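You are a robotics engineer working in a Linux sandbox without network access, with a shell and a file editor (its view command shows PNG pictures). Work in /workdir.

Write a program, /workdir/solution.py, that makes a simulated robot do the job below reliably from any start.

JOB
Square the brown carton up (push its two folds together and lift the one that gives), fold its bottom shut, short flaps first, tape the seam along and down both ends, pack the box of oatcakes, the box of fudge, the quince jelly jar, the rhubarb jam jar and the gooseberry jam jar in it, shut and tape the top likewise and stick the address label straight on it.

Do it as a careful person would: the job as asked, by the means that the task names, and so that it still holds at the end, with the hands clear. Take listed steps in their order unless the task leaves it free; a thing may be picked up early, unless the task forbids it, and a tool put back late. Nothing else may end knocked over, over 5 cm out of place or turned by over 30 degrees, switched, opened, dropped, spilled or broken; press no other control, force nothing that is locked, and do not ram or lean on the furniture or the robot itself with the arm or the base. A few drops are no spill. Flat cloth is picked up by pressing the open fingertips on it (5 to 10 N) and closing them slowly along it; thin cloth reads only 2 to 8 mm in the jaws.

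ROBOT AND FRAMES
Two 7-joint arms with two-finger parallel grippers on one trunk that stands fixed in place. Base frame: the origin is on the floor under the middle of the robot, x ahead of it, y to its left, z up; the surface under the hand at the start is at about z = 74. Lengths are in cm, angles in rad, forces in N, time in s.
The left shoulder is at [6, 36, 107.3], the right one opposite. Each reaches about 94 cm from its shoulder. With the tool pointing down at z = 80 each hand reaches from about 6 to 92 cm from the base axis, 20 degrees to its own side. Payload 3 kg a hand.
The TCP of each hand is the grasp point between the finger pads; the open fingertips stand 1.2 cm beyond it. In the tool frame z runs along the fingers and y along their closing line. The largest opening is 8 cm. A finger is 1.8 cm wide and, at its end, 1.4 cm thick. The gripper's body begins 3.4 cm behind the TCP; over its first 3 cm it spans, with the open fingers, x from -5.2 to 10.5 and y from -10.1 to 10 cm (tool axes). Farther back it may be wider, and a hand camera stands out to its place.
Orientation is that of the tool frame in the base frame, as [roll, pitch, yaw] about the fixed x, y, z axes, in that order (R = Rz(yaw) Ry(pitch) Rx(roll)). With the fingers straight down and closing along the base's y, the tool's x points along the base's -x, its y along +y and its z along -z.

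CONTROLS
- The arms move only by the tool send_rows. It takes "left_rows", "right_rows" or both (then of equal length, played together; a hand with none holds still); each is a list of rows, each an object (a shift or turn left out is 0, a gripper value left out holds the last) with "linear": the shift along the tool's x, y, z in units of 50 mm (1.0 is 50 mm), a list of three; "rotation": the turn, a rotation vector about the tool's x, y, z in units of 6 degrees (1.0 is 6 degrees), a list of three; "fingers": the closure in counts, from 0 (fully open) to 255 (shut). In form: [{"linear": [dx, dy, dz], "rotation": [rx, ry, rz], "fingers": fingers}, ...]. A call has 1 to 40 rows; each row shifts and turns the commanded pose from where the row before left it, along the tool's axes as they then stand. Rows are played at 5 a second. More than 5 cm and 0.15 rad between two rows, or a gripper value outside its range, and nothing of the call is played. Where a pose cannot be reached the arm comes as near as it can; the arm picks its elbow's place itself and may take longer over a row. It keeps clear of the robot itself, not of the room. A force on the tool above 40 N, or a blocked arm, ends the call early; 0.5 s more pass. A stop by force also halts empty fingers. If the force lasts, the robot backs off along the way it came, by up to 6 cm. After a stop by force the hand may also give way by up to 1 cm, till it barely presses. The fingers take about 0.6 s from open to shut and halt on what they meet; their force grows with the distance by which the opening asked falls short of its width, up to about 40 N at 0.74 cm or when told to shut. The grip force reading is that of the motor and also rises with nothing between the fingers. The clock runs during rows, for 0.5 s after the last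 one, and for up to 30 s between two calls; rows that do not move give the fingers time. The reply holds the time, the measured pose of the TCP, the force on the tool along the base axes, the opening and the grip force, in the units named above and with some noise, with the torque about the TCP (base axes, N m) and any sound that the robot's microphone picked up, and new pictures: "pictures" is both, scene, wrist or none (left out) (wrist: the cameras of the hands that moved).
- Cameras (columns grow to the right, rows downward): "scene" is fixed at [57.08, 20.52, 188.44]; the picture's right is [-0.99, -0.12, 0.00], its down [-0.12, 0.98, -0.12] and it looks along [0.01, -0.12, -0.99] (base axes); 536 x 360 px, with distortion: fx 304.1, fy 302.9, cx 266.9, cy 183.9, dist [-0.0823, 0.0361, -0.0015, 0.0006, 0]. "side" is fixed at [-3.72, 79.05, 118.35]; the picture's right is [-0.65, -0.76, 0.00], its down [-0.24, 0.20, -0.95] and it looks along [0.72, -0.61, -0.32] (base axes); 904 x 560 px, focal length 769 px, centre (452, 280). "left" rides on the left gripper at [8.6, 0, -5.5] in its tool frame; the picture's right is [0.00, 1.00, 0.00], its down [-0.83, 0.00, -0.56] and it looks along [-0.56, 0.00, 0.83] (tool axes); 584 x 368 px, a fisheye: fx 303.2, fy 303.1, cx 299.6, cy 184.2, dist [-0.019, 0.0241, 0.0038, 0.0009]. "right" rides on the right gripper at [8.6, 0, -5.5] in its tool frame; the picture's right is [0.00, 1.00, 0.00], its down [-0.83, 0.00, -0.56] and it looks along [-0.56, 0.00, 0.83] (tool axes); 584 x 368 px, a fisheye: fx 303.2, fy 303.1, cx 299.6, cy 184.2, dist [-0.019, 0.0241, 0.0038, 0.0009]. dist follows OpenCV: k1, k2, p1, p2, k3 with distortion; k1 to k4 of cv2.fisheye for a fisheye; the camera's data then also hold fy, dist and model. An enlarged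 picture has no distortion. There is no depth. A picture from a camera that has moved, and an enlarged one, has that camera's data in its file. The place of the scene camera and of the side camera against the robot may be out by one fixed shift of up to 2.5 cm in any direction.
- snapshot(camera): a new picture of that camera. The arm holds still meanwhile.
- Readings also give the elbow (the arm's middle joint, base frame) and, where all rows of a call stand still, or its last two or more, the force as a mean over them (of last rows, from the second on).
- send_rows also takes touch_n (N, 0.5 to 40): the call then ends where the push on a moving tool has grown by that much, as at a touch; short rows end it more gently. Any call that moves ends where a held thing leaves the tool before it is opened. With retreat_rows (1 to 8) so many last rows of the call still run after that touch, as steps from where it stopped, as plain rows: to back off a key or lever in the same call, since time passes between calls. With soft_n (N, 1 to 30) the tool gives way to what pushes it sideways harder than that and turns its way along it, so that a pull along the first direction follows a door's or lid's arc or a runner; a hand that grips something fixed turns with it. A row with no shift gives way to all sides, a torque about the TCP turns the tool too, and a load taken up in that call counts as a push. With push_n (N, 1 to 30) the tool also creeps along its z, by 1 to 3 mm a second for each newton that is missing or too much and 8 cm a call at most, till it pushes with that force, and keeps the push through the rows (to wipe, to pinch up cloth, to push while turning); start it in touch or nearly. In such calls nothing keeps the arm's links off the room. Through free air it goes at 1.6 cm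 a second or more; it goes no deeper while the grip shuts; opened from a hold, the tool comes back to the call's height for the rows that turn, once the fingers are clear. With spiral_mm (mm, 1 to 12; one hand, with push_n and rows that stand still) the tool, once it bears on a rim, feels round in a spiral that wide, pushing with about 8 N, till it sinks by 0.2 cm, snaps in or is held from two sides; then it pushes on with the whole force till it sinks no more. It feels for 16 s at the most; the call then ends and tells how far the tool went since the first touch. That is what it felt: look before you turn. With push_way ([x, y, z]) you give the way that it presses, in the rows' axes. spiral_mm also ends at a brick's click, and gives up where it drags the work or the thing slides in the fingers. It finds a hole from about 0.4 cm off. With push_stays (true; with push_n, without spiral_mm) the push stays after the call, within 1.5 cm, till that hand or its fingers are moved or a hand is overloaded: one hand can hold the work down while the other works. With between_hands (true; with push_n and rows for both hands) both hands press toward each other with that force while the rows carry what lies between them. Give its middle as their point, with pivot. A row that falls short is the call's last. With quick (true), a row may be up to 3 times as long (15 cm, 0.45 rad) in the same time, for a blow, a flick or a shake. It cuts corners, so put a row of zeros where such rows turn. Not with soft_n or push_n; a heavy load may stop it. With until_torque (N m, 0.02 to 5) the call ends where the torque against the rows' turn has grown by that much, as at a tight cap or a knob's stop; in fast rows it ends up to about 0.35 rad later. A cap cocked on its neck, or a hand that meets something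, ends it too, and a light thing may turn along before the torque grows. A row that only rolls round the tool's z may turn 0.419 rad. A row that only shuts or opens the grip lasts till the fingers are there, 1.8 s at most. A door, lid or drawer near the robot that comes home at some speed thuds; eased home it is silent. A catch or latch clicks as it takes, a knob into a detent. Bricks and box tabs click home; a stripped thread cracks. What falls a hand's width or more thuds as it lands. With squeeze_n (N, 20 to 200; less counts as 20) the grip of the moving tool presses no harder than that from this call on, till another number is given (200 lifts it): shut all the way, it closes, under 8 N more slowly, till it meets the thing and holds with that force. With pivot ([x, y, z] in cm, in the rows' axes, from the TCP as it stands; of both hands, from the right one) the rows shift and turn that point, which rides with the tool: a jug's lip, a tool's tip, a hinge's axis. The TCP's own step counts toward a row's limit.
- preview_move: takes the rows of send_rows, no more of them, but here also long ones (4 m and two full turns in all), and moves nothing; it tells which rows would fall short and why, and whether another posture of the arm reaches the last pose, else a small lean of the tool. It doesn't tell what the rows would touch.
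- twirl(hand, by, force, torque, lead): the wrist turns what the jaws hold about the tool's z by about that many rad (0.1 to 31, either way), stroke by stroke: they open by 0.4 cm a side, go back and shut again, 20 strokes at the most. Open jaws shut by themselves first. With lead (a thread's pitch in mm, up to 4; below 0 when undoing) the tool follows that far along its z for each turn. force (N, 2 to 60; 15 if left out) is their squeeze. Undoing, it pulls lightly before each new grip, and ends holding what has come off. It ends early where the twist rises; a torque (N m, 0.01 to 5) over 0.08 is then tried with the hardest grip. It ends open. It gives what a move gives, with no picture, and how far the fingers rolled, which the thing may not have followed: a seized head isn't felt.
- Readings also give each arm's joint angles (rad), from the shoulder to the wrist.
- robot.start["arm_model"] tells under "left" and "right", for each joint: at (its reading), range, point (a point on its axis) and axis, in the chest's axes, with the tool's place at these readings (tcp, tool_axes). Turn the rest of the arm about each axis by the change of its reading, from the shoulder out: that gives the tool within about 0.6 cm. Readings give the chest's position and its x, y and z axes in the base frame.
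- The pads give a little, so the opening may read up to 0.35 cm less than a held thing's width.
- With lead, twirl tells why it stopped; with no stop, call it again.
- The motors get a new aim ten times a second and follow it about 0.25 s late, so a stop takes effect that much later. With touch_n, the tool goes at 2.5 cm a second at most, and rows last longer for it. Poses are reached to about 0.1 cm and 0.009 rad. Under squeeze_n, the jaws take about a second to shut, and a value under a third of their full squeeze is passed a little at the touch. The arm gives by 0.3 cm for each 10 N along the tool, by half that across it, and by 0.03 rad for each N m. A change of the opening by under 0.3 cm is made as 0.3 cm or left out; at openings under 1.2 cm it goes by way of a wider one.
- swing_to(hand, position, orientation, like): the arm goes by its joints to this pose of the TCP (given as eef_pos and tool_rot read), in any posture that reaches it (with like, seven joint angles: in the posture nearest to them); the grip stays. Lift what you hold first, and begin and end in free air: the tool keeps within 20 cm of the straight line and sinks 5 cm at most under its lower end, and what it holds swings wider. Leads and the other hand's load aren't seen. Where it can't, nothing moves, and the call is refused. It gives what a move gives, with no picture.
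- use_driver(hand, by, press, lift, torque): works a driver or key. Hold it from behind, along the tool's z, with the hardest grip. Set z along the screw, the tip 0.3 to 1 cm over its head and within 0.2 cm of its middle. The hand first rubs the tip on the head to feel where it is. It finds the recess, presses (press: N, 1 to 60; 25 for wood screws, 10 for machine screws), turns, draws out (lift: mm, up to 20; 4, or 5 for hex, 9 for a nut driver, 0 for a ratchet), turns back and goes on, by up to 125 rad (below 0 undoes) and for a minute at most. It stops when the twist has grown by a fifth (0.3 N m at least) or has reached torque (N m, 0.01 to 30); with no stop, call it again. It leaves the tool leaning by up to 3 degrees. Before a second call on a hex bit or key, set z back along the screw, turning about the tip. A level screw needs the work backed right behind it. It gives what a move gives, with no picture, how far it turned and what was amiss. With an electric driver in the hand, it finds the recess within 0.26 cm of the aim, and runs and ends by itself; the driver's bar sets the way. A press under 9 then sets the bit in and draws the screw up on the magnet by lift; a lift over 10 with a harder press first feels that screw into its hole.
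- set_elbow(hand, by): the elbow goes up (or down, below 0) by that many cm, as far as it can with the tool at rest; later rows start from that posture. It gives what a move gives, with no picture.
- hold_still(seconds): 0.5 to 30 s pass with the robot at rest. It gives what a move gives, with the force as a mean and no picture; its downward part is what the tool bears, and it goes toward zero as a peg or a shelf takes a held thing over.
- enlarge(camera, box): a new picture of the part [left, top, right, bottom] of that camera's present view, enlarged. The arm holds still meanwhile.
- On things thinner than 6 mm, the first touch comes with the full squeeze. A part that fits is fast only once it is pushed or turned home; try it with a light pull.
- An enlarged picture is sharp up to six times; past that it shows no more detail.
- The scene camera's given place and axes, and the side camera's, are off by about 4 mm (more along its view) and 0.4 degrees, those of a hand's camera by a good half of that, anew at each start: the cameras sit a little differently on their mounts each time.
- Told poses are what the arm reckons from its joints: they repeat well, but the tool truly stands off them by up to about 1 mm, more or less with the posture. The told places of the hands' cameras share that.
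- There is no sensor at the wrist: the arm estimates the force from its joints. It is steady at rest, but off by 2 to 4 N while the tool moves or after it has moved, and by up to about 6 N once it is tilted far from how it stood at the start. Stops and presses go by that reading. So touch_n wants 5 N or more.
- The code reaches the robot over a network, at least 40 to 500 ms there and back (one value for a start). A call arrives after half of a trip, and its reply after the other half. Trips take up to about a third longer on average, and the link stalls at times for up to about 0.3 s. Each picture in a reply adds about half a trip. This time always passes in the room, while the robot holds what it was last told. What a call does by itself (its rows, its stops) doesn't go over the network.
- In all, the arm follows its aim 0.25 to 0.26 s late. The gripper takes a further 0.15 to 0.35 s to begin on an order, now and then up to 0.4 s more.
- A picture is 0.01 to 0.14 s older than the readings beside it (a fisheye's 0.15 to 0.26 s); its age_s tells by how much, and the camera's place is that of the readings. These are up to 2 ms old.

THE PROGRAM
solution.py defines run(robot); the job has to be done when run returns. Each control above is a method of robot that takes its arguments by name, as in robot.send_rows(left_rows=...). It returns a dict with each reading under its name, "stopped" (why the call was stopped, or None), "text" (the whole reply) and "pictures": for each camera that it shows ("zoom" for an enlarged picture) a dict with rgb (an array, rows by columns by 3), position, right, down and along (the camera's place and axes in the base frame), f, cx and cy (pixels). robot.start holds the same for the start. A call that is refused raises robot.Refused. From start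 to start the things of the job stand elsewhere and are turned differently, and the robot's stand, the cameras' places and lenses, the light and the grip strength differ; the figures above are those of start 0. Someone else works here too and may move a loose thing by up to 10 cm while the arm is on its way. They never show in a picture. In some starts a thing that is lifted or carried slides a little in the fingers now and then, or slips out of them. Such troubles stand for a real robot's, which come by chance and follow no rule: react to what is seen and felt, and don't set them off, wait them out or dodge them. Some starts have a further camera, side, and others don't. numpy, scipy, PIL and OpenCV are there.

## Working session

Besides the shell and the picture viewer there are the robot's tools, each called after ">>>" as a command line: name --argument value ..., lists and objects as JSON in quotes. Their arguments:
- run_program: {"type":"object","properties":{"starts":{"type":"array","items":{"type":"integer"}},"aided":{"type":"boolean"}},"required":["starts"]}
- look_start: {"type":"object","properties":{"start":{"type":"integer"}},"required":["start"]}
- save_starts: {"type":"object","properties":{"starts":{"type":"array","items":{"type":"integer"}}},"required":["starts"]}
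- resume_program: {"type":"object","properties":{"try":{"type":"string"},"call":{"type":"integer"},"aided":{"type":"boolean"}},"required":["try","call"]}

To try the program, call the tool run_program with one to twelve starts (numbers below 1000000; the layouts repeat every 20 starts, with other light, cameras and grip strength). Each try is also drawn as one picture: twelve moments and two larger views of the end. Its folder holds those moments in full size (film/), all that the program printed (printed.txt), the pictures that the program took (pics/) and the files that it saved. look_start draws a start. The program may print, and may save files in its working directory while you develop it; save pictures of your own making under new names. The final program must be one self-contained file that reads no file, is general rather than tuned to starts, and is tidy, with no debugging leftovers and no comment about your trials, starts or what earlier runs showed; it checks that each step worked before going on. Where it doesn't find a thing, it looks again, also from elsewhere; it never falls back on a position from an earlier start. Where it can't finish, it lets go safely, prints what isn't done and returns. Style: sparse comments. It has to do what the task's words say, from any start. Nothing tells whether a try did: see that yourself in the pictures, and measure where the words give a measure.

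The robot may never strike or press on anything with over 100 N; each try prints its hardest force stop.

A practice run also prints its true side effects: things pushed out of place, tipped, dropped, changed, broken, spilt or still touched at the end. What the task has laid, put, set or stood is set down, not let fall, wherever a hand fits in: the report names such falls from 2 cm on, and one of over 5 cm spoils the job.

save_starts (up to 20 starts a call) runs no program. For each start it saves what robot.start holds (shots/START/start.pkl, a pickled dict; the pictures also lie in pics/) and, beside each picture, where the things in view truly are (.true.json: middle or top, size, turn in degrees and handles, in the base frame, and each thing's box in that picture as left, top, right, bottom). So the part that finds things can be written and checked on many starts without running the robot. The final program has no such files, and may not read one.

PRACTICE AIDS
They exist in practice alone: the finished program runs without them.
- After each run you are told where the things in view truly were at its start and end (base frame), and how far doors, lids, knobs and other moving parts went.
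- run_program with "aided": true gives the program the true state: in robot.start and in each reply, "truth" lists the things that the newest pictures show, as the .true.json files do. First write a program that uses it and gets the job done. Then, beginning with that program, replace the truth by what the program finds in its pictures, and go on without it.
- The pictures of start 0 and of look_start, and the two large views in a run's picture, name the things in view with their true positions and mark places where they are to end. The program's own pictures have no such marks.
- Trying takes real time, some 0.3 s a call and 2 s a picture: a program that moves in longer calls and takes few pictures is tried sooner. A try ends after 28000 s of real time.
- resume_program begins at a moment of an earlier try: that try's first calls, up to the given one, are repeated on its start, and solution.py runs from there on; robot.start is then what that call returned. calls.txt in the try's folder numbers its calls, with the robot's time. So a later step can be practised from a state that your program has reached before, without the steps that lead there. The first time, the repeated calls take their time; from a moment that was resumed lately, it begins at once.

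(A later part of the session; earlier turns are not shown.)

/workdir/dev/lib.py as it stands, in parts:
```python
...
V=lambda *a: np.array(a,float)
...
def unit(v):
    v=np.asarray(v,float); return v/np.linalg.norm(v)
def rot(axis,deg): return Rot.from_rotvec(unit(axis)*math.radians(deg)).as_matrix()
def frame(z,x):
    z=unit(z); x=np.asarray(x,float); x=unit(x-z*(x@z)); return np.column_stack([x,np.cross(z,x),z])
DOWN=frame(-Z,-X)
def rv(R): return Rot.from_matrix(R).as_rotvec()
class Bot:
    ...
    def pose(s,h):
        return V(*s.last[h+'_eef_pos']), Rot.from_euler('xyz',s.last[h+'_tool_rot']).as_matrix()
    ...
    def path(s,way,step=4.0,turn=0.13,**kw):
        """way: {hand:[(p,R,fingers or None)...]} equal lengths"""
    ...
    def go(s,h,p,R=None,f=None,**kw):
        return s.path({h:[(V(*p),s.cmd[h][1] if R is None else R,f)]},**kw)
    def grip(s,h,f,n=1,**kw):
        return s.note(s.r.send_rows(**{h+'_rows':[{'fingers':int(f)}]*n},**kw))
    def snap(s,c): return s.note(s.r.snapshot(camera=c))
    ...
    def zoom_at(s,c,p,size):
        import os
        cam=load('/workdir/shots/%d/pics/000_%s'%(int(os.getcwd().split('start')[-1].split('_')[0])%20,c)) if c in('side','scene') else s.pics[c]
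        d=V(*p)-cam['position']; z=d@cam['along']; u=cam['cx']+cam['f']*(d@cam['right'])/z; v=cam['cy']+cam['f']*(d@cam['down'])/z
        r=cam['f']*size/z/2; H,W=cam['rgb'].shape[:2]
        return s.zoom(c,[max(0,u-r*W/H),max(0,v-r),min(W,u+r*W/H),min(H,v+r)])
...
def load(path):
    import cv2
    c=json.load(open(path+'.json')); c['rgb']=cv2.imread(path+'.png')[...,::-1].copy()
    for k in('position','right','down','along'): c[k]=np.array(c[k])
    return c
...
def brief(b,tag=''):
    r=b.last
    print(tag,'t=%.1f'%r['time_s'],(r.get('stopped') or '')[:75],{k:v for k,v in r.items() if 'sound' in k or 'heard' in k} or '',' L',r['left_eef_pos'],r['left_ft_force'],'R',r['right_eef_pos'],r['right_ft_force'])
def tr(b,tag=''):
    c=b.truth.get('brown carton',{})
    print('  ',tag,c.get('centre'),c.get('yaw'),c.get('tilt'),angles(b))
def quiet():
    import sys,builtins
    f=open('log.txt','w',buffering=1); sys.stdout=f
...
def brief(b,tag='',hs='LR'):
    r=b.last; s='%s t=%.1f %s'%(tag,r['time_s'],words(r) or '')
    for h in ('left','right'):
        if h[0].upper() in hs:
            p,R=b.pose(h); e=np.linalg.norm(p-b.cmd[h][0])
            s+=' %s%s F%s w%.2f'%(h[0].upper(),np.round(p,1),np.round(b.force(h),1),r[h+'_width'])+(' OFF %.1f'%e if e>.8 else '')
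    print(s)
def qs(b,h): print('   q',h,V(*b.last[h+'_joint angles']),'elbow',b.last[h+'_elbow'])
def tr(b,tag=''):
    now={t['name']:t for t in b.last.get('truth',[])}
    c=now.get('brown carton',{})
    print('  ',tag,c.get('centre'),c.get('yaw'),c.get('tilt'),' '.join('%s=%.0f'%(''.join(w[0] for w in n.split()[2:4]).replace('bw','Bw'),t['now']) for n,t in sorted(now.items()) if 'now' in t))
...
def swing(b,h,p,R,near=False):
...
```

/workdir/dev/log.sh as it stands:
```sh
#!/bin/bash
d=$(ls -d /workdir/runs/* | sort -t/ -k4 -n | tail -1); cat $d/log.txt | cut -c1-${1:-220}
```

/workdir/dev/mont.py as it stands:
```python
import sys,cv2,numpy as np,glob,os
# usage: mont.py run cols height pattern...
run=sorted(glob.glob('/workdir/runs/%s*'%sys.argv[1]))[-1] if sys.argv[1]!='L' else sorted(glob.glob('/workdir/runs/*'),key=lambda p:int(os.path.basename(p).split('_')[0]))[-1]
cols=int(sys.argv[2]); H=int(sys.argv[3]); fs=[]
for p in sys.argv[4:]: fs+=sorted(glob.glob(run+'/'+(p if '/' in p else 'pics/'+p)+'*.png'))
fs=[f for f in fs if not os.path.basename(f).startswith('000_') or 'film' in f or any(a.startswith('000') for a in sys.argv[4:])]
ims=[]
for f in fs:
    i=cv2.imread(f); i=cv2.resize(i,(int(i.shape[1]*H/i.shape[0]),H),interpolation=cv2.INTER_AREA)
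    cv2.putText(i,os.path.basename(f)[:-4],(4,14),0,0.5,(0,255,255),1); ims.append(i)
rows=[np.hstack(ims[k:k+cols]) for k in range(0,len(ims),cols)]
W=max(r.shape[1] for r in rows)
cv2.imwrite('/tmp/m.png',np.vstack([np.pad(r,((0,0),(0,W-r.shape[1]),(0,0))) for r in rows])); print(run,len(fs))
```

>>> resume_program --try "runs/030_start10" --call 144 --aided true

```text
start 10: the program ran to its end; ended at 229 s after 10 calls; force stops 0; side effects: parcel front bottom is still touched; parcel gun is still touched; picture: runs/031_start10/film.png
truly, at the start (base frame, cm): brown carton middle [50.5, -1.3, 74.2], turned -94.0 degrees; box of oatcakes middle [65.4, 41.2, 77.4], turned -73.0 degrees; brown carton inside top [46.3, -1.0, 81.3], turned -94.0 degrees; box of fudge middle [59.1, 31.9, 77.1], turned -73.0 degrees; quince jelly jar middle [46.0, 37.8, 77.5], turned -73.0 degrees; rhubarb jam jar middle [49.7, 29.5, 77.5], turned -73.0 degrees; gooseberry jam jar middle [54.6, 40.5, 77.5], turned -73.0 degrees; address label middle [55.2, -48.4, 81.5], turned -92.0 degrees; preserves tray middle [56.4, 36.4, 74.5], turned -73.0 degrees; brown carton left bottom flap middle [42.7, 2.3, 74.8], turned to 0.0 degrees (shut 90.0, open 0.0); brown carton front bottom flap middle [42.1, -0.7, 74.2], turned to 0.0 degrees (shut 90.0, open 0.0); brown carton back bottom flap middle [41.1, -14.6, 75.1], turned to 0.0 degrees (shut 90.0, open 0.0); brown carton left wall middle [50.7, 1.7, 74.8], turned to 2.0 degrees (shut 90.0, open 0.0); brown carton back wall middle [49.5, -15.2, 75.1], turned to 178.0 degrees (shut 90.0, open 0.0); brown carton right bottom flap middle [41.3, -17.7, 74.4], turned to -0.0 degrees (shut 90.0, open 0.0);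 brown carton left top flap middle [58.6, 1.1, 74.8], turned to 0.0 degrees (shut 90.0, open 0.0)
truly, at the end (base frame, cm): brown carton middle [50.9, 8.3, 85.9], turned 179.0 degrees; box of oatcakes middle [65.4, 41.2, 77.4], turned -73.0 degrees; brown carton inside top [50.8, 1.1, 90.1], turned 179.0 degrees; box of fudge middle [59.1, 31.9, 77.1], turned -73.0 degrees; quince jelly jar middle [46.0, 37.8, 77.5], turned -73.0 degrees; rhubarb jam jar middle [49.7, 29.5, 77.5], turned -73.0 degrees; gooseberry jam jar middle [54.6, 40.5, 77.5], turned -73.0 degrees; address label middle [55.2, -48.4, 81.5], turned -92.0 degrees; brown carton front bottom flap middle [50.8, 4.7, 90.7], turned to 90.0 degrees (shut 90.0, open 0.0); red tape gun middle [27.3, 1.8, 105.4], turned -3.0 degrees; brown carton left bottom flap middle [57.1, 1.2, 90.3], turned to 89.7 degrees (shut 90.0, open 0.0); brown carton left wall middle [60.6, 1.0, 85.9], turned to 87.4 degrees (shut 90.0, open 0.0); brown carton back bottom flap middle [50.1, -2.5, 90.7], turned to 90.0 degrees (shut 90.0, open 0.0); brown carton right bottom flap middle [43.8, 1.1, 90.3], turned to 89.7 degrees (shut 90.0, open 0.0); brown carton back wall middle [50.0, -6.0, 85.9], turned to 92.6 degrees (shut 90.0, open 0.0); brown carton front top flap middle [50.9, 8.2, 77.5], turned to 1.5 degrees (shut 90.0, open 0.0)
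truly, parts that move: brown carton left bottom flap turns from 90 (shut) to 0 (open) degrees: 0 at the start, 0 to 89.7 on the way, 89.7 at the end; brown carton front bottom flap turns from 90 (shut) to 0 (open) degrees: 0 at the start, 0 to 90 on the way, 90 at the end; brown carton back bottom flap turns from 90 (shut) to 0 (open) degrees: 0 at the start, 0 to 90 on the way, 90 at the end; brown carton left wall turns from 90 (shut) to 0 (open) degrees: 2 at the start, 2 to 87.4 on the way, 87.4 at the end; brown carton back wall turns from 90 (shut) to 0 (open) degrees: 178 at the start, 92.6 to 178 on the way, 92.6 at the end; brown carton right bottom flap turns from 90 (shut) to 0 (open) degrees: -0 at the start, -0 to 89.7 on the way, 89.7 at the end; brown carton left top flap turns from 90 (shut) to 0 (open) degrees: 0 at the start, 0 to 0 on the way, 0 at the end; brown carton right wall turns from 90 (shut) to 0 (open) degrees: 87.3 at the start, 87.3 to 87.3 on the way, 87.3 at the end
```

```bash
cd /workdir; dev/log.sh 200; python3 dev/mont.py L 2 350 '*zoom'
```

```text
(-11, -5.1, 56) [] F [-5.1 -0.1 -4.5] T [ 0.14  0.89 -0.4 ] w 2.18 L [ 0.1  0.2 14.1]
(-11, -5.1, 52) [] F [-5.7 -0.8 -5.4] T [ 0.04  0.93 -0.23] w 2.18 L [-0.1  0.  14.5]
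(-11, -5.1, 49) [] F [-4.6 -0.5 -6.5] T [ 0.28  0.89 -0.07] w 2.18 L [-0.2  0.1 14.6]
(-11, -5.1, 46) [] F [-5.8  0.1 -5.9] T [ 0.09  0.95 -0.21] w 2.18 L [ 0.4 -0.7 13.7]
(-11.1, -5.1, 43) ['heard: snap'] F [-4.8  0.2 -7.1] T [ 0.4   0.78 -0.48] w 2.18 L [ 0.2  0.5 14. ]
(-11.2, -5.1, 40) [] F [-6.5 -0.9 -5.7] T [-0.12  0.9  -0.6 ] w 2.18 L [ 0.   0.1 14.3]
(-11.35, -5.1, 37) [] F [-6.6 -1.  -5.8] T [ 0.25  0.74 -0.41] w 2.18 L [ 0.1 -0.2 14.4]
(-11.5, -5.1, 34) [] F [-7.  -1.4 -5.9] T [ 0.04  0.67 -0.51] w 2.18 L [ 0.1  0.  14.5]
    [50.9, 8.3, 85.9] 179.0 90 bb=90 Bw=93 fb=90 ft=2 lb=90 lw=87 rb=90
/workdir/runs/031_start10 1
```

View /tmp/m.png

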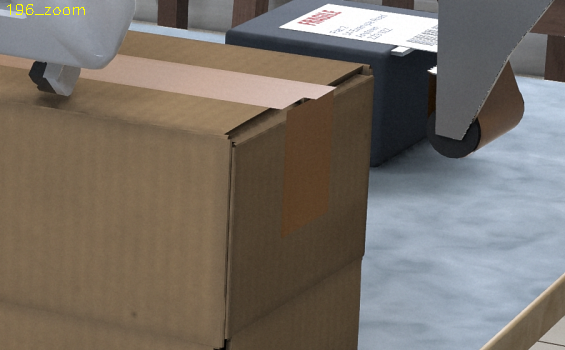

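```bash
cd /workdir
tail -1 runs/031_start10/calls.txt; cat > solution.py <<'EOF'
import sys,os
sys.path.insert(0,'/workdir/dev')
from lib import *
def run(robot):
    quiet()
    b=Bot(robot)
    p,R=b.pose('left'); b.go('left',p+Z*12+Y*12)
    p,R=b.pose('right'); b.go('right',p+X*10-Y*20+Z*3)
    G=V(57.5,-34.3,74); g=G+V(-3.3,-1.6,4.1)
    swing(b,'right',g+Z*22,DOWN)
    b.path({'right':[(g+Z*2,DOWN)]}); b.go('right',g-Z*1,step=.4,touch_n=6); brief(b,'gun down','R'); b.grip('right',100,3); b.go('right',g+Z*22); b.snap('scene'); print(b.truth['red tape gun'])
    C=V(50.5,1.1,85.85); a=unit(V(1,-.02,0)); d=np.cross(Z,a)
    def both(c,pitch,gap,up=0,tilt=30):
        w={}
        for h,s in (('left',1),('right',-1)):
            R=rot(d,pitch)@rot(a,-s*tilt)@frame(-Z,d*s)
            w[h]=(c+d*s*(7.35+gap)-R@V(-.9,0,1.2)+Z*up,R,0)
        return w
    def move(ws,**kw): return b.path({h:[w[h] for w in ws] for h in ('left','right')},**kw)
    for p0,p1,z0,z1 in ((-45,45,85.85,84.35),(-55,35,84.35,79.2)):
        c0=V(C[0],C[1],z0); c1=V(C[0],C[1],z1)
        w=both(c0,p0,5,14)
        for h in w: swing(b,h,*w[h][:2])
        move([both(c0,p0,2.5,0),both(c0,p0,1,0)]); brief(b,'near')
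        for gap in (.3,0,-.3,-.5): move([both(c0,p0,gap)],step=.4); brief(b,gap)
        hi=V(C[0],C[1],91.5)
        move([both(hi,p0,-.5)],step=1.5); brief(b,'up'); tr(b)
        move([both(hi,t,-.5) for t in np.linspace(p0,(p0+p1)/2,7)[1:]]); brief(b,'half'); tr(b); b.zoom_at('side',hi,50)
        move([both(hi,t,-.5) for t in np.linspace((p0+p1)/2,p1,7)[1:]]); brief(b,'turned'); tr(b); qs(b,'left'); qs(b,'right')
        move([both(c1+Z*1,p1,-.5)],step=1.5); move([both(c1-Z*.1,p1,-.5)],step=.4); brief(b,'down'); tr(b); b.zoom_at('side',hi-Z*5,50)
        move([both(c1,p1,2.5)],step=1); move([both(c1,p1,5,16)]); brief(b,'off'); tr(b)
    for n,t in b.truth.items():
        if n=='brown carton' or 'top flap' in n or 'inside' in n: print({k:v for k,v in t.items() if k not in('box','handles','moves','shut_open')})
EOF
```

```text
154 229.4 s enlarge
```

>>> resume_program --try "runs/031_start10" --call 154 --aided true

```text
start 10: the program crashed; ended at 234 s after 3 calls; force stops 0; side effects: parcel gun is still touched; picture: runs/032_start10/film.png
truly, at the start (base frame, cm): brown carton middle [50.5, -1.3, 74.2], turned -94.0 degrees; box of oatcakes middle [65.4, 41.2, 77.4], turned -73.0 degrees; brown carton inside top [46.3, -1.0, 81.3], turned -94.0 degrees; box of fudge middle [59.1, 31.9, 77.1], turned -73.0 degrees; quince jelly jar middle [46.0, 37.8, 77.5], turned -73.0 degrees; rhubarb jam jar middle [49.7, 29.5, 77.5], turned -73.0 degrees; gooseberry jam jar middle [54.6, 40.5, 77.5], turned -73.0 degrees; address label middle [55.2, -48.4, 81.5], turned -92.0 degrees; preserves tray middle [56.4, 36.4, 74.5], turned -73.0 degrees; brown carton left bottom flap middle [42.7, 2.3, 74.8], turned to 0.0 degrees (shut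 90.0, open 0.0); brown carton front bottom flap middle [42.1, -0.7, 74.2], turned to 0.0 degrees (shut 90.0, open 0.0); brown carton back bottom flap middle [41.1, -14.6, 75.1], turned to 0.0 degrees (shut 90.0, open 0.0); brown carton left wall middle [50.7, 1.7, 74.8], turned to 2.0 degrees (shut 90.0, open 0.0); brown carton back wall middle [49.5, -15.2, 75.1], turned to 178.0 degrees (shut 90.0, open 0.0); brown carton right bottom flap middle [41.3, -17.7, 74.4], turned to -0.0 degrees (shut 90.0, open 0.0); brown carton left top flap middle [58.6, 1.1, 74.8], turned to 0.0 degrees (shut 90.0, open 0.0)
truly, at the end (base frame, cm): brown carton middle [50.7, 8.7, 85.9], turned 179.0 degrees; box of oatcakes middle [65.4, 41.2, 77.4], turned -73.0 degrees; brown carton inside top [50.7, 1.5, 90.1], turned 179.0 degrees; box of fudge middle [59.1, 31.9, 77.1], turned -73.0 degrees; quince jelly jar middle [46.0, 37.8, 77.5], turned -73.0 degrees; rhubarb jam jar middle [49.7, 29.5, 77.5], turned -73.0 degrees; gooseberry jam jar middle [54.6, 40.5, 77.5], turned -73.0 degrees; address label middle [55.2, -48.4, 81.5], turned -92.0 degrees; red tape gun middle [37.4, -18.1, 108.3], turned -3.0 degrees; brown carton front bottom flap middle [50.7, 5.1, 90.7], turned to 90.0 degrees (shut 90.0, open 0.0); brown carton left bottom flap middle [57.0, 1.6, 90.3], turned to 89.7 degrees (shut 90.0, open 0.0); brown carton right bottom flap middle [43.7, 1.5, 90.3], turned to 89.7 degrees (shut 90.0, open 0.0); brown carton back bottom flap middle [50.0, -2.1, 90.7], turned to 90.0 degrees (shut 90.0, open 0.0); brown carton left wall middle [60.5, 1.4, 85.9], turned to 87.4 degrees (shut 90.0, open 0.0); brown carton front top flap middle [50.7, 8.6, 77.5], turned to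 1.8 degrees (shut 90.0, open 0.0); brown carton right wall middle [40.2, 1.6, 85.9], turned to 87.4 degrees (shut 90.0, open 0.0)
truly, parts that move: brown carton left bottom flap turns from 90 (shut) to 0 (open) degrees: 0 at the start, 0 to 89.7 on the way, 89.7 at the end; brown carton front bottom flap turns from 90 (shut) to 0 (open) degrees: 0 at the start, 0 to 90 on the way, 90 at the end; brown carton back bottom flap turns from 90 (shut) to 0 (open) degrees: 0 at the start, 0 to 90 on the way, 90 at the end; brown carton left wall turns from 90 (shut) to 0 (open) degrees: 2 at the start, 2 to 87.4 on the way, 87.4 at the end; brown carton back wall turns from 90 (shut) to 0 (open) degrees: 178 at the start, 92.6 to 178 on the way, 92.6 at the end; brown carton right bottom flap turns from 90 (shut) to 0 (open) degrees: -0 at the start, -0 to 89.7 on the way, 89.7 at the end; brown carton left top flap turns from 90 (shut) to 0 (open) degrees: 0 at the start, 0 to 0 on the way, 0 at the end; brown carton front top flap turns from 90 (shut) to 0 (open) degrees: 1.4 at the start, 1.4 to 1.8 on the way, 1.8 at the end
Traceback (most recent call last):
  File "solution.py", line 10, in run
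    swing(b,'right',g+Z*22,DOWN)
    ~~~~~^^^^^^^^^^^^^^^^^^^^^^^
  File "/workdir/dev/lib.py", line 184, in swing
    r=b.note(b.r.swing_to(hand=h,position=list(p),orientation=list(Rot.from_matrix(R).as_euler('xyz')),like=list(q)))
             ~~~~~~~~~~~~^^^^^^^^^^^^^^^^^^^^^^^^^^^^^^^^^^^^^^^^^^^^^^^^^^^^^^^^^^^^^^^^^^^^^^^^^^^^^^^^^^^^^^^^^^^
Refused: it found no way there; nothing moved
```

```bash
cd /workdir; dev/log.sh 220; python3 dev/mont.py L 2 350 '*zoom'
```

```text
/workdir/runs/032_start10 1
```

View /tmp/m.png

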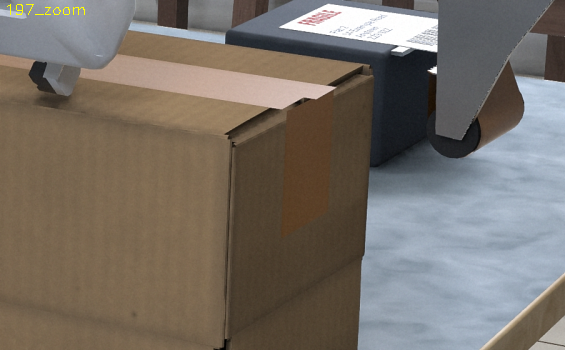

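```bash
cd /workdir; cat >> dev/lib.py <<'EOF'
swing1=swing
def swing(b,h,p,R,near=False,depth=0):
    try: return swing1(b,h,p,R,near)
    except b.r.Refused as e:
        if depth>1: raise
        print('   refused',h,e)
        p0,R0=b.pose(h); Rm=R0@Rot.from_rotvec(rv(R0.T@R)/2).as_matrix()
        swing(b,h,(p0+V(*p))/2,Rm,True,depth+1); return swing(b,h,p,R,near,depth+1)
EOF
```

```text
(no output)
```

>>> resume_program --try "runs/031_start10" --call 154 --aided true

```text
start 10: the program crashed; ended at 235 s after 5 calls; force stops 0; side effects: parcel gun is still touched; picture: runs/033_start10/film.png
truly, at the start (base frame, cm): brown carton middle [50.5, -1.3, 74.2], turned -94.0 degrees; box of oatcakes middle [65.4, 41.2, 77.4], turned -73.0 degrees; brown carton inside top [46.3, -1.0, 81.3], turned -94.0 degrees; box of fudge middle [59.1, 31.9, 77.1], turned -73.0 degrees; quince jelly jar middle [46.0, 37.8, 77.5], turned -73.0 degrees; rhubarb jam jar middle [49.7, 29.5, 77.5], turned -73.0 degrees; gooseberry jam jar middle [54.6, 40.5, 77.5], turned -73.0 degrees; address label middle [55.2, -48.4, 81.5], turned -92.0 degrees; preserves tray middle [56.4, 36.4, 74.5], turned -73.0 degrees; brown carton left bottom flap middle [42.7, 2.3, 74.8], turned to 0.0 degrees (shut 90.0, open 0.0); brown carton front bottom flap middle [42.1, -0.7, 74.2], turned to 0.0 degrees (shut 90.0, open 0.0); brown carton back bottom flap middle [41.1, -14.6, 75.1], turned to 0.0 degrees (shut 90.0, open 0.0); brown carton left wall middle [50.7, 1.7, 74.8], turned to 2.0 degrees (shut 90.0, open 0.0); brown carton back wall middle [49.5, -15.2, 75.1], turned to 178.0 degrees (shut 90.0, open 0.0); brown carton right bottom flap middle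 [41.3, -17.7, 74.4], turned to -0.0 degrees (shut 90.0, open 0.0); brown carton left top flap middle [58.6, 1.1, 74.8], turned to 0.0 degrees (shut 90.0, open 0.0)
truly, at the end (base frame, cm): brown carton middle [50.7, 8.7, 85.9], turned 179.0 degrees; box of oatcakes middle [65.4, 41.2, 77.4], turned -73.0 degrees; brown carton inside top [50.7, 1.5, 90.1], turned 179.0 degrees; box of fudge middle [59.1, 31.9, 77.1], turned -73.0 degrees; quince jelly jar middle [46.0, 37.8, 77.5], turned -73.0 degrees; rhubarb jam jar middle [49.7, 29.5, 77.5], turned -73.0 degrees; gooseberry jam jar middle [54.6, 40.5, 77.5], turned -73.0 degrees; address label middle [55.2, -48.4, 81.5], turned -92.0 degrees; red tape gun middle [37.4, -18.1, 108.3], turned -3.0 degrees; brown carton front bottom flap middle [50.7, 5.1, 90.7], turned to 90.0 degrees (shut 90.0, open 0.0); brown carton left bottom flap middle [57.0, 1.6, 90.3], turned to 89.7 degrees (shut 90.0, open 0.0); brown carton right bottom flap middle [43.7, 1.5, 90.3], turned to 89.7 degrees (shut 90.0, open 0.0); brown carton back bottom flap middle [50.0, -2.1, 90.7], turned to 90.0 degrees (shut 90.0, open 0.0); brown carton left wall middle [60.5, 1.4, 85.9], turned to 87.4 degrees (shut 90.0, open 0.0); brown carton front top flap middle [50.7, 8.6, 77.5], turned to 1.8 degrees (shut 90.0, open 0.0); brown carton right wall middle [40.2, 1.6, 85.9], turned to 87.4 degrees (shut 90.0, open 0.0)
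truly, parts that move: brown carton left bottom flap turns from 90 (shut) to 0 (open) degrees: 0 at the start, 0 to 89.7 on the way, 89.7 at the end; brown carton front bottom flap turns from 90 (shut) to 0 (open) degrees: 0 at the start, 0 to 90 on the way, 90 at the end; brown carton back bottom flap turns from 90 (shut) to 0 (open) degrees: 0 at the start, 0 to 90 on the way, 90 at the end; brown carton left wall turns from 90 (shut) to 0 (open) degrees: 2 at the start, 2 to 87.4 on the way, 87.4 at the end; brown carton back wall turns from 90 (shut) to 0 (open) degrees: 178 at the start, 92.6 to 178 on the way, 92.6 at the end; brown carton right bottom flap turns from 90 (shut) to 0 (open) degrees: -0 at the start, -0 to 89.7 on the way, 89.7 at the end; brown carton left top flap turns from 90 (shut) to 0 (open) degrees: 0 at the start, 0 to 0 on the way, 0 at the end; brown carton front top flap turns from 90 (shut) to 0 (open) degrees: 1.5 at the start, 1.5 to 1.8 on the way, 1.8 at the end
^^^^^^^^^^^^^^^^^^^^^^^^^^^^^^^^^^^^^^^^^^^^^^^^^^^^^^^^^^^^^^^^^^^^^^^^^^^^^^^^^^^^^^^^^^^
    return self._answer()
           ~~~~~~~~~~~~^^
Refused: it found no way there; nothing moved

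During handling of the above exception, another exception occurred:

Traceback (most recent call last):
  File "/workdir/dev/lib.py", line 190, in swing
    try: return swing1(b,h,p,R,near)
                ~~~~~~^^^^^^^^^^^^^^
  File "/workdir/dev/lib.py", line 184, in swing
    r=b.note(b.r.swing_to(hand=h,position=list(p),orientation=list(Rot.from_matrix(R).as_euler('xyz')),like=list(q)))
             ~~~~~~~~~~~~^^^^^^^^^^^^^^^^^^^^^^^^^^^^^^^^^^^^^^^^^^^^^^^^^^^^^^^^^^^^^^^^^^^^^^^^^^^^^^^^^^^^^^^^^^^
Refused: it found no way there; nothing moved

During handling of the above exception, another exception occurred:

Traceback (most recent call last):
  File "solution.py", line 10, in run
    swing(b,'right',g+Z*22,DOWN)
    ~~~~~^^^^^^^^^^^^^^^^^^^^^^^
  File "/workdir/dev/lib.py", line 195, in swing
    swing(b,h,(p0+V(*p))/2,Rm,True,depth+1); return swing(b,h,p,R,near,depth+1)
    ~~~~~^^^^^^^^^^^^^^^^^^^^^^^^^^^^^^^^^^
  File "/workdir/dev/lib.py", line 195, in swing
    swing(b,h,(p0+V(*p))/2,Rm,True,depth+1); return swing(b,h,p,R,near,depth+1)
    ~~~~~^^^^^^^^^^^^^^^^^^^^^^^^^^^^^^^^^^
  File "/workdir/dev/lib.py", line 190, in swing
    try: return swing1(b,h,p,R,near)
                ~~~~~~^^^^^^^^^^^^^^
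  File "/workdir/dev/lib.py", line 184, in swing
    r=b.note(b.r.swing_to(hand=h,position=list(p),orientation=list(Rot.from_matrix(R).as_euler('xyz')),like=list(q)))
             ~~~~~~~~~~~~^^^^^^^^^^^^^^^^^^^^^^^^^^^^^^^^^^^^^^^^^^^^^^^^^^^^^^^^^^^^^^^^^^^^^^^^^^^^^^^^^^^^^^^^^^^
Refused: it found no way there; nothing moved
```

```bash
cd /workdir; dev/log.sh 220; python3 dev/mont.py L 3 330 '*zoom'
```

```text
   refused right it found no way there; nothing moved
   refused right it found no way there; nothing moved
/workdir/runs/033_start10 1
```

View /tmp/m.png

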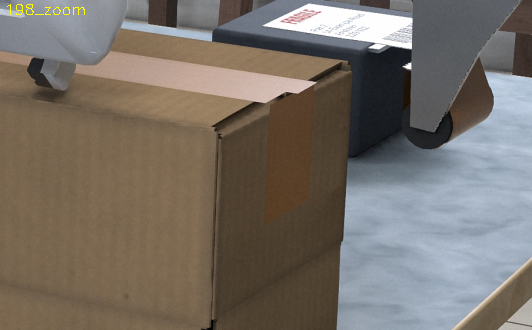

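```bash
cd /workdir; python3 - <<'EOF'
s=open('/workdir/solution.py').read()
s=s.replace("p,R=b.pose('right'); b.go('right',p+X*10-Y*20+Z*3)","p,R=b.pose('right'); qs(b,'right'); b.path({'right':[(p+Z*5,R),(V(45,-6,113),rot(Y,-20)@frame(Y,Z)),(V(58,-17,111),rot(Y,-10)@frame(Y,Z))]}); qs(b,'right'); brief(b)")
s=s.replace("def run(robot):","def run(robot):\n    try: run2(robot)\n    except Exception as e: print('FAILED',repr(e))\ndef run2(robot):")
open('/workdir/solution.py','w').write(s)
EOF
```

```text
(no output)
```

>>> resume_program --try "runs/031_start10" --call 154 --aided true

```text
start 10: the program ran to its end; ended at 306 s after 40 calls; force stops 5, the hardest at 69 N; side effects: none; picture: runs/034_start10/film.png
truly, at the start (base frame, cm): brown carton middle [50.5, -1.3, 74.2], turned -94.0 degrees; box of oatcakes middle [65.4, 41.2, 77.4], turned -73.0 degrees; brown carton inside top [46.3, -1.0, 81.3], turned -94.0 degrees; box of fudge middle [59.1, 31.9, 77.1], turned -73.0 degrees; quince jelly jar middle [46.0, 37.8, 77.5], turned -73.0 degrees; rhubarb jam jar middle [49.7, 29.5, 77.5], turned -73.0 degrees; gooseberry jam jar middle [54.6, 40.5, 77.5], turned -73.0 degrees; address label middle [55.2, -48.4, 81.5], turned -92.0 degrees; preserves tray middle [56.4, 36.4, 74.5], turned -73.0 degrees; brown carton left bottom flap middle [42.7, 2.3, 74.8], turned to 0.0 degrees (shut 90.0, open 0.0); brown carton front bottom flap middle [42.1, -0.7, 74.2], turned to 0.0 degrees (shut 90.0, open 0.0); brown carton back bottom flap middle [41.1, -14.6, 75.1], turned to 0.0 degrees (shut 90.0, open 0.0); brown carton left wall middle [50.7, 1.7, 74.8], turned to 2.0 degrees (shut 90.0, open 0.0); brown carton back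 wall middle [49.5, -15.2, 75.1], turned to 178.0 degrees (shut 90.0, open 0.0); brown carton right bottom flap middle [41.3, -17.7, 74.4], turned to -0.0 degrees (shut 90.0, open 0.0); brown carton left top flap middle [58.6, 1.1, 74.8], turned to 0.0 degrees (shut 90.0, open 0.0)
truly, at the end (base frame, cm): brown carton middle [44.3, 7.6, 79.0], turned -3.0 degrees; box of oatcakes middle [65.4, 41.2, 77.4], turned -73.0 degrees; brown carton inside top [43.9, 0.4, 74.8], turned -3.0 degrees; box of fudge middle [59.1, 31.9, 77.1], turned -73.0 degrees; quince jelly jar middle [46.0, 37.8, 77.5], turned -73.0 degrees; rhubarb jam jar middle [49.7, 29.5, 77.5], turned -73.0 degrees; gooseberry jam jar middle [54.6, 40.5, 77.5], turned -73.0 degrees; address label middle [55.2, -48.4, 81.5], turned -92.0 degrees; brown carton back top flap middle [44.1, -6.7, 87.4], turned to 1.0 degrees (shut 90.0, open 0.0); brown carton front top flap middle [44.3, 7.0, 87.3], turned to 9.4 degrees (shut 90.0, open 0.0); brown carton right top flap middle [54.4, -0.1, 87.0], turned to -0.9 degrees (shut 90.0, open 0.0); brown carton back wall middle [44.1, -6.8, 79.0], turned to 92.5 degrees (shut 90.0, open 0.0); brown carton right wall middle [54.4, -0.1, 79.0], turned to 87.5 degrees (shut 90.0, open 0.0); brown carton left top flap middle [34.1, 1.0, 87.0], turned to 1.3 degrees (shut 90.0, open 0.0); brown carton back bottom flap middle [44.3, -3.2, 74.2], turned to 89.9 degrees (shut 90.0, open 0.0); brown carton right bottom flap middle [50.8, -0.1, 74.6], turned to 89.7 degrees (shut 90.0, open 0.0)
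truly, parts that move: brown carton left bottom flap turns from 90 (shut) to 0 (open) degrees: 0 at the start, 0 to 89.7 on the way, 89.7 at the end; brown carton front bottom flap turns from 90 (shut) to 0 (open) degrees: 0 at the start, 0 to 90 on the way, 89.9 at the end; brown carton back bottom flap turns from 90 (shut) to 0 (open) degrees: 0 at the start, 0 to 90 on the way, 89.9 at the end; brown carton left wall turns from 90 (shut) to 0 (open) degrees: 2 at the start, 2 to 87.4 on the way, 87.4 at the end; brown carton back wall turns from 90 (shut) to 0 (open) degrees: 178 at the start, 92.5 to 178 on the way, 92.5 at the end; brown carton right bottom flap turns from 90 (shut) to 0 (open) degrees: -0 at the start, -0 to 89.7 on the way, 89.7 at the end; brown carton left top flap turns from 90 (shut) to 0 (open) degrees: 0 at the start, 0 to 1.3 on the way, 1.3 at the end; brown carton front top flap turns from 90 (shut) to 0 (open) degrees: 1.5 at the start, 0.7 to 22.2 on the way, 9.4 at the end
```

```bash
cd /workdir; dev/log.sh 220; python3 dev/mont.py L 3 330 '2*zoom'
```

```text
   q right [ 0.65 -0.62  0.29  3.03  2.43  1.1  -0.11] elbow [-4.78, -41.28, 137.7]
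   q right [ 0.24  0.13 -0.29  2.2   1.57  1.64  0.63] elbow [18.32, -35.41, 137.49]
 t=234.2  L[ 54.8  18.9 103.8] F[ 0.1  0.7 -0.3] w7.98 R[ 58.  -17.  111.1] F[-0.4 -1.3 -5. ] w2.18
   swing right e0.000 [ 0.   -0.1   0.    2.39  0.    0.86  0.  ] got [ 0.01 -0.1  -0.01  2.39 -0.    0.86  0.  ] t=237.3 
gun down t=240.9 ["stopped in row 7 (right hand): the force on the tool changed by as much as was asked; the commanded pose now lies on the row's line, as far along as the tool got"] R[ 54.2 -36.   78.1] F[ 0.1 -0.4 -2. 
{'name': 'red tape gun', 'centre': [57.4, -34.2, 76.9], 'size': [30.7, 12.5, 5.8], 'yaw': 0.0, 'tilt': 0, 'foot_top_z': [74.0, 79.8], 'handles': [[48.1, -35.9, 76.9]]}
   swing left e0.000 [-0.72 -0.55  1.21  2.63  2.11  0.6  -3.02] got [-0.72 -0.55  1.22  2.63  2.12  0.6  -3.02] t=247.3 
   swing right e0.000 [-0.79 -0.8   1.35  2.64  2.17  0.7  -2.82] got [-0.79 -0.8   1.35  2.64  2.16  0.71 -2.81] t=251.9 
near t=253.6  L[50.3 10.9 86.3] F[-0.8  1.7 -1.6] w7.98 R[50.  -8.6 86.2] F[-0.9  0.7 -0.1] w8.00
0.3 t=254.6  L[50.3 10.6 86.3] F[-0.4 10.7 -1.5] w7.98 R[49.9 -8.3 86.2] F[ -0.5 -10.4  -1.6] w8.00
0 t=255.3  L[50.3 10.4 86.3] F[-0.2 14.6 -1.4] w7.98 R[49.9 -8.2 86.3] F[  0.2 -14.   -1.6] w8.00
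-0.3 t=256.1  L[50.2 10.4 86.3] F[-0.4 19.1 -1.6] w7.98 OFF 0.8 R[50.  -8.2 86.2] F[  0.4 -19.3  -1. ] w8.00 OFF 0.8
-0.5 t=256.8  L[50.2 10.3 86.3] F[ 0.7 21.2 -1.6] w7.98 OFF 1.0 R[50.  -8.1 86.3] F[  0.5 -21.5  -1.1] w8.00 OFF 1.0
up t=258.2  L[50.2 10.2 91.8] F[ 0.1 22.  -2.2] w7.98 OFF 0.9 R[50.  -8.1 91.9] F[  0.8 -24.3  -2.1] w8.00 OFF 1.0
    [50.6, 8.4, 91.5] -180.0 89 bb=90 bt=1 Bw=93 fb=90 ft=1 lb=90 rb=90 rw=87
half t=261.1  L[50.9 10.2 92.2] F[ 1.3 23.1  0.5] w7.98 OFF 1.0 R[50.6 -8.  92.2] F[ -1.9 -23.6  -0.7] w8.00 OFF 1.0
    [50.8, 8.4, 91.7] -179.0 91 bb=90 bt=1 Bw=93 fb=90 ft=1 lb=90 rb=90 rw=87
turned t=264.3  L[51.4 10.2 92. ] F[ 0.5 22.1  0.4] w7.98 OFF 0.9 R[51.1 -8.1 92. ] F[ -2.3 -20.2  -1.2] w8.00 OFF 1.0
    [51.0, 8.3, 91.6] -97.0 91 bb=90 bt=1 Bw=93 fb=90 ft=1 lb=90 rb=90 rw=87
   q left [-2.03 -0.72  2.15  1.89  1.12  1.81 -1.67] elbow [23.02, 17.51, 128.1]
   q right [-1.97 -0.73  2.11  1.91  1.19  1.8  -1.63] elbow [21.98, -16.39, 127.9]
down t=267.0  L[51.4 10.2 84.7] F[ 0.5 21.9  1.7] w7.98 OFF 1.0 R[51.2 -8.1 84.7] F[ -0.4 -22.2   0.5] w8.00 OFF 1.0
    [51.0, 8.3, 84.4] -93.0 91 bb=90 bt=1 Bw=93 fb=90 ft=1 lb=90 lw=87 rb=90 rw=87
off t=270.0  L[ 51.4  14.8 100.8] F[0.4 0.1 0.8] w7.98 R[ 50.8 -12.6 100.8] F[-2.9 -0.5 -1.7] w8.00
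    [50.7, 8.5, 84.4] -90.0 93 bb=90 bt=1 Bw=93 fb=90 ft=1 lb=90 rb=90 rt=0 rw=87
   swing left e0.000 [-0.88 -1.02  1.45  2.73  2.46  0.92 -3.01] got [-0.89 -1.02  1.45  2.73  2.46  0.93 -3.01] t=272.9 
   swing right e0.000 [ 1.79 -1.08 -1.55  2.63 -2.55  0.58  0.31] got [ 1.78 -1.06 -1.54  2.63 -2.52  0.55  0.31] t=281.1 
near t=281.9 ['stopped in row 2 (right hand): the force on the tool passed its limit at 69 N (the readings are from after the stop); the commanded pose is now the measured one'] L[50.4 14.8 98.1] F[-0.8  0.4 -0.2] w7.98 
0.3 t=287.5 ['stopped in row 26 (right hand): the force on the tool passed its limit at 51 N (the readings are from after the stop); the commanded pose is now the measured one'] L[50.3 12.  89.6] F[-1.6  1.7  0.1] w7.98 
0 t=289.0 ['stopped in row 5 (right hand): the force on the tool passed its limit at 47 N (the readings are from after the stop); the commanded pose is now the measured one'] L[50.2 11.7 88.8] F[-1.9  3.  -1.4] w7.98 R[5
-0.3 t=290.9 ['stopped in row 5 (right hand): the force on the tool passed its limit at 50 N (the readings are from after the stop); the commanded pose is now the measured one'] L[50.2 11.4 88.2] F[-0.6  2.1 -1.3] w7.98 
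-0.5 t=292.3 ['stopped in row 5 (right hand): the force on the tool passed its limit at 46 N (the readings are from after the stop); the commanded pose is now the measured one'] L[50.2 11.2 87.6] F[-1.1  1.9 -0.5] w7.98 
up t=293.7  L[50.1 10.6 91.8] F[-2.6 27.8 -5.9] w7.96 OFF 1.2 R[50.1 -8.  91.7] F[  2.3 -28.6   3. ] w8.00 OFF 0.9
    [52.4, 7.7, 86.1] -74.0 96 bb=90 bt=1 Bw=93 fb=90 ft=22 lb=90 rb=90 rt=-8 rw=87
half t=296.6  L[50.6 10.4 92.2] F[-2.2 28.5 -1.9] w7.96 OFF 1.1 R[50.5 -8.1 91.9] F[ -1.1 -27.7  -0.7] w8.00 OFF 1.0
    [48.1, 7.6, 86.5] -10.0 80 bb=90 bt=1 Bw=93 fb=90 ft=22 lb=90 rb=90 rt=-10 rw=88
turned t=299.7  L[51.2 10.4 92.2] F[-0.8 29.3  1.6] w7.96 OFF 1.1 R[51.  -8.1 91.8] F[ -0.2 -27.4  -2.8] w8.00 OFF 1.0
    [45.4, 7.7, 89.8] -7.0 70 bb=90 bt=1 Bw=92 fb=90 ft=22 rb=90 rt=-10 rw=88
   q left [-1.83 -0.74  1.96  2.    1.18  1.72 -1.81] elbow [19.4, 15.02, 128.49]
   q right [ 2.21 -1.46 -1.67  2.05 -0.72  1.22 -0.47] elbow [31.5, -56.3, 109.89]
down t=303.1  L[51.4 10.1 80.1] F[ 0.6 20.8 13.4] w8.00 OFF 1.0 R[51.1 -8.1 79.7] F[  0.2 -28.7   6.9] w8.00 OFF 1.1
    [45.5, 7.9, 78.8] -7.0 75 bb=90 bt=1 Bw=92 fb=90 ft=20 rb=90 rt=-1 rw=88
off t=306.1  L[51.1 14.8 95.7] F[ 1.   1.7 -1.5] w7.98 R[ 50.5 -12.8  95.7] F[-1.4 -0.7 -3.8] w8.00
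    [44.3, 7.6, 79.0] -3.0 90 bb=90 bt=1 Bw=92 fb=90 ft=9 lt=1 rb=90 rt=-1 rw=88
{'name': 'brown carton', 'centre': [44.3, 7.6, 79.0], 'size': [20.0, 9.6, 0.4], 'yaw': -3.0, 'tilt': 90, 'foot_top_z': [74.2, 83.8]}
{'name': 'brown carton inside', 'top': [44.6, -0.1, 76.5], 'size': [18.8, 12.8], 'yaw': -7.0}
{'name': 'brown carton front top flap', 'centre': [44.3, 7.0, 87.3], 'axis': [1.0, -0.05, 0.0], 'pivot': [44.3, 7.6, 83.8], 'now': 9.4}
{'name': 'brown carton back top flap', 'centre': [44.1, -6.7, 87.4], 'axis': [-1.0, 0.05, 0.0], 'pivot': [44.1, -6.8, 83.8], 'now': 1.0}
{'name': 'brown carton right top flap', 'centre': [54.4, -0.1, 87.0], 'axis': [-0.01, -1.0, 0.0], 'pivot': [54.4, -0.1, 83.4], 'now': -0.9}
{'name': 'brown carton left top flap', 'centre': [34.1, 1.0, 87.0], 'axis': [0.01, 1.0, 0.0], 'pivot': [34.0, 1.0, 83.4], 'now': 1.3}
/workdir/runs/034_start10 4
```

View /tmp/m.png

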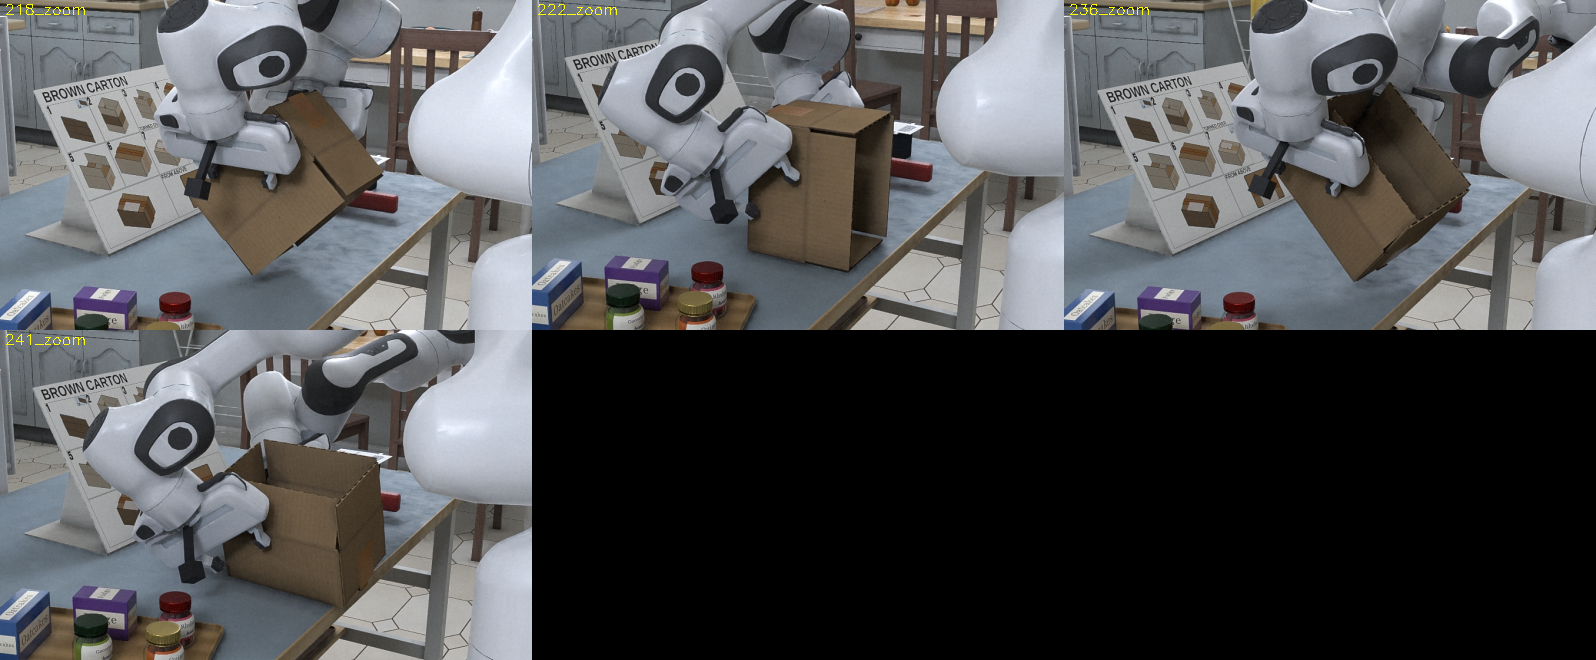

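```bash
cd /workdir; grep -n -A9 "^15[5]" runs/034_start10/calls.txt; python3 -c "
import pickle;d=pickle.load(open('shots/0/start.pkl','rb'));print(d['arm_model']['left'])"; cat > solution.py <<'EOF'
import sys,os
sys.path.insert(0,'/workdir/dev')
from lib import *
def run(robot):
    try: run2(robot)
    except Exception as e: print('FAILED',repr(e))
def run2(robot):
    quiet()
    b=Bot(robot)
    C=V(50.5,1.1,85.85); a=unit(V(1,-.02,0)); d=np.cross(Z,a)
    def both(c,pitch,gap,up=0,tilt=42):
        w={}
        for h,s in (('left',1),('right',-1)):
            R=rot(d,pitch)@rot(a,-s*tilt)@frame(-Z,d*s)
            w[h]=(c+d*s*(7.35+gap)-R@V(-.9,0,1.2)+Z*up,R,0)
        return w
    def move(ws,**kw): return b.path({h:[w[h] for w in ws] for h in ('left','right')},**kw)
    w=both(C,0,8,16)
    for h in w: swing(b,h,*w[h][:2])
    for p0,p1,z0,z1 in ((-45,45,85.85,84.35),(-48,42,84.35,79.7)):
        c0=V(C[0],C[1],z0); c1=V(C[0],C[1],z0+0)*V(1,1,0)+Z*z1
        move([both(c0,t,4,5) for t in (0,p0/2,p0)]+[both(c0,p0,2.5,0),both(c0,p0,1,0)]); brief(b,'near'); qs(b,'left'); qs(b,'right')
        for gap in (.3,0,-.3,-.5): move([both(c0,p0,gap)],step=.4); brief(b,gap)
        hi=V(C[0],C[1],91.5)
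        move([both(hi,p0,-.5)],step=1.5)
        move([both(hi,t,-.5) for t in np.linspace(p0,p1,13)[1:]]); brief(b,'turned'); tr(b); qs(b,'left'); qs(b,'right')
        if z1<80: c1[2]=79.15
        move([both(c1+Z*1,p1,-.5)],step=1.5); move([both(c1-Z*.1,p1,-.5)],step=.4); brief(b,'down'); tr(b); b.zoom_at('side',hi-Z*5,50)
        move([both(c1,p1,2.5),both(c1,p1,4,5)],step=1.5); brief(b,'off'); tr(b)
    move([both(c1,20,6,15),both(c1,0,8,24)])
    b.snap('scene')
    for n,t in b.truth.items():
        if n=='brown carton' or 'top flap' in n: print({k:v for k,v in t.items() if k not in('box','handles','moves','shut_open')})
EOF
```

```text
155:155 231.0 s send_rows
156-156 234.2 s send_rows
157-157 237.3 s swing_to
158-158 238.9 s send_rows
159-159 240.9 s send_rows
160-160 242.5 s send_rows
161-161 244.2 s send_rows
162-162 244.3 s snapshot
163-163 247.3 s swing_to
164-164 251.9 s swing_to
{'at': [0.0918, -0.53791, 0.01571, 2.57436, 0.00942, 1.10532, 0.10175], 'range': [[-2.86234, 2.86234], [-1.72788, 1.72788], [-2.86234, 2.86234], [0.10472, 3.03687], [-2.86234, 2.86234], [-0.57596, 3.12414], [-3.64774, 2.07694]], 'point': [[6.0, 36.0, 0.0], [6.0, 36.0, 0.0], [-10.12, 37.48, 27.14], [-3.08, 36.71, 31.36], [34.73, 32.79, 21.49], [34.73, 32.79, 21.49], [43.49, 31.9, 10.79]], 'axis': [[0.0, 0.0, -1.0], [0.0916, 0.9958, 0.0], [0.5102, -0.0469, -0.8588], [0.105, 0.9944, 0.008], [-0.889, 0.0902, 0.449], [0.1008, 0.9949, -0.0005], [0.0002, 0.0004, 1.0]], 'slides': [False, False, False, False, False, False, False], 'tcp': [43.49, 31.9, 0.79], 'tool_axes': [[-1.0, -0.0009, 0.0002], [-0.0009, 1.0, -0.0004], [-0.0002, -0.0004, -1.0]]}
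```

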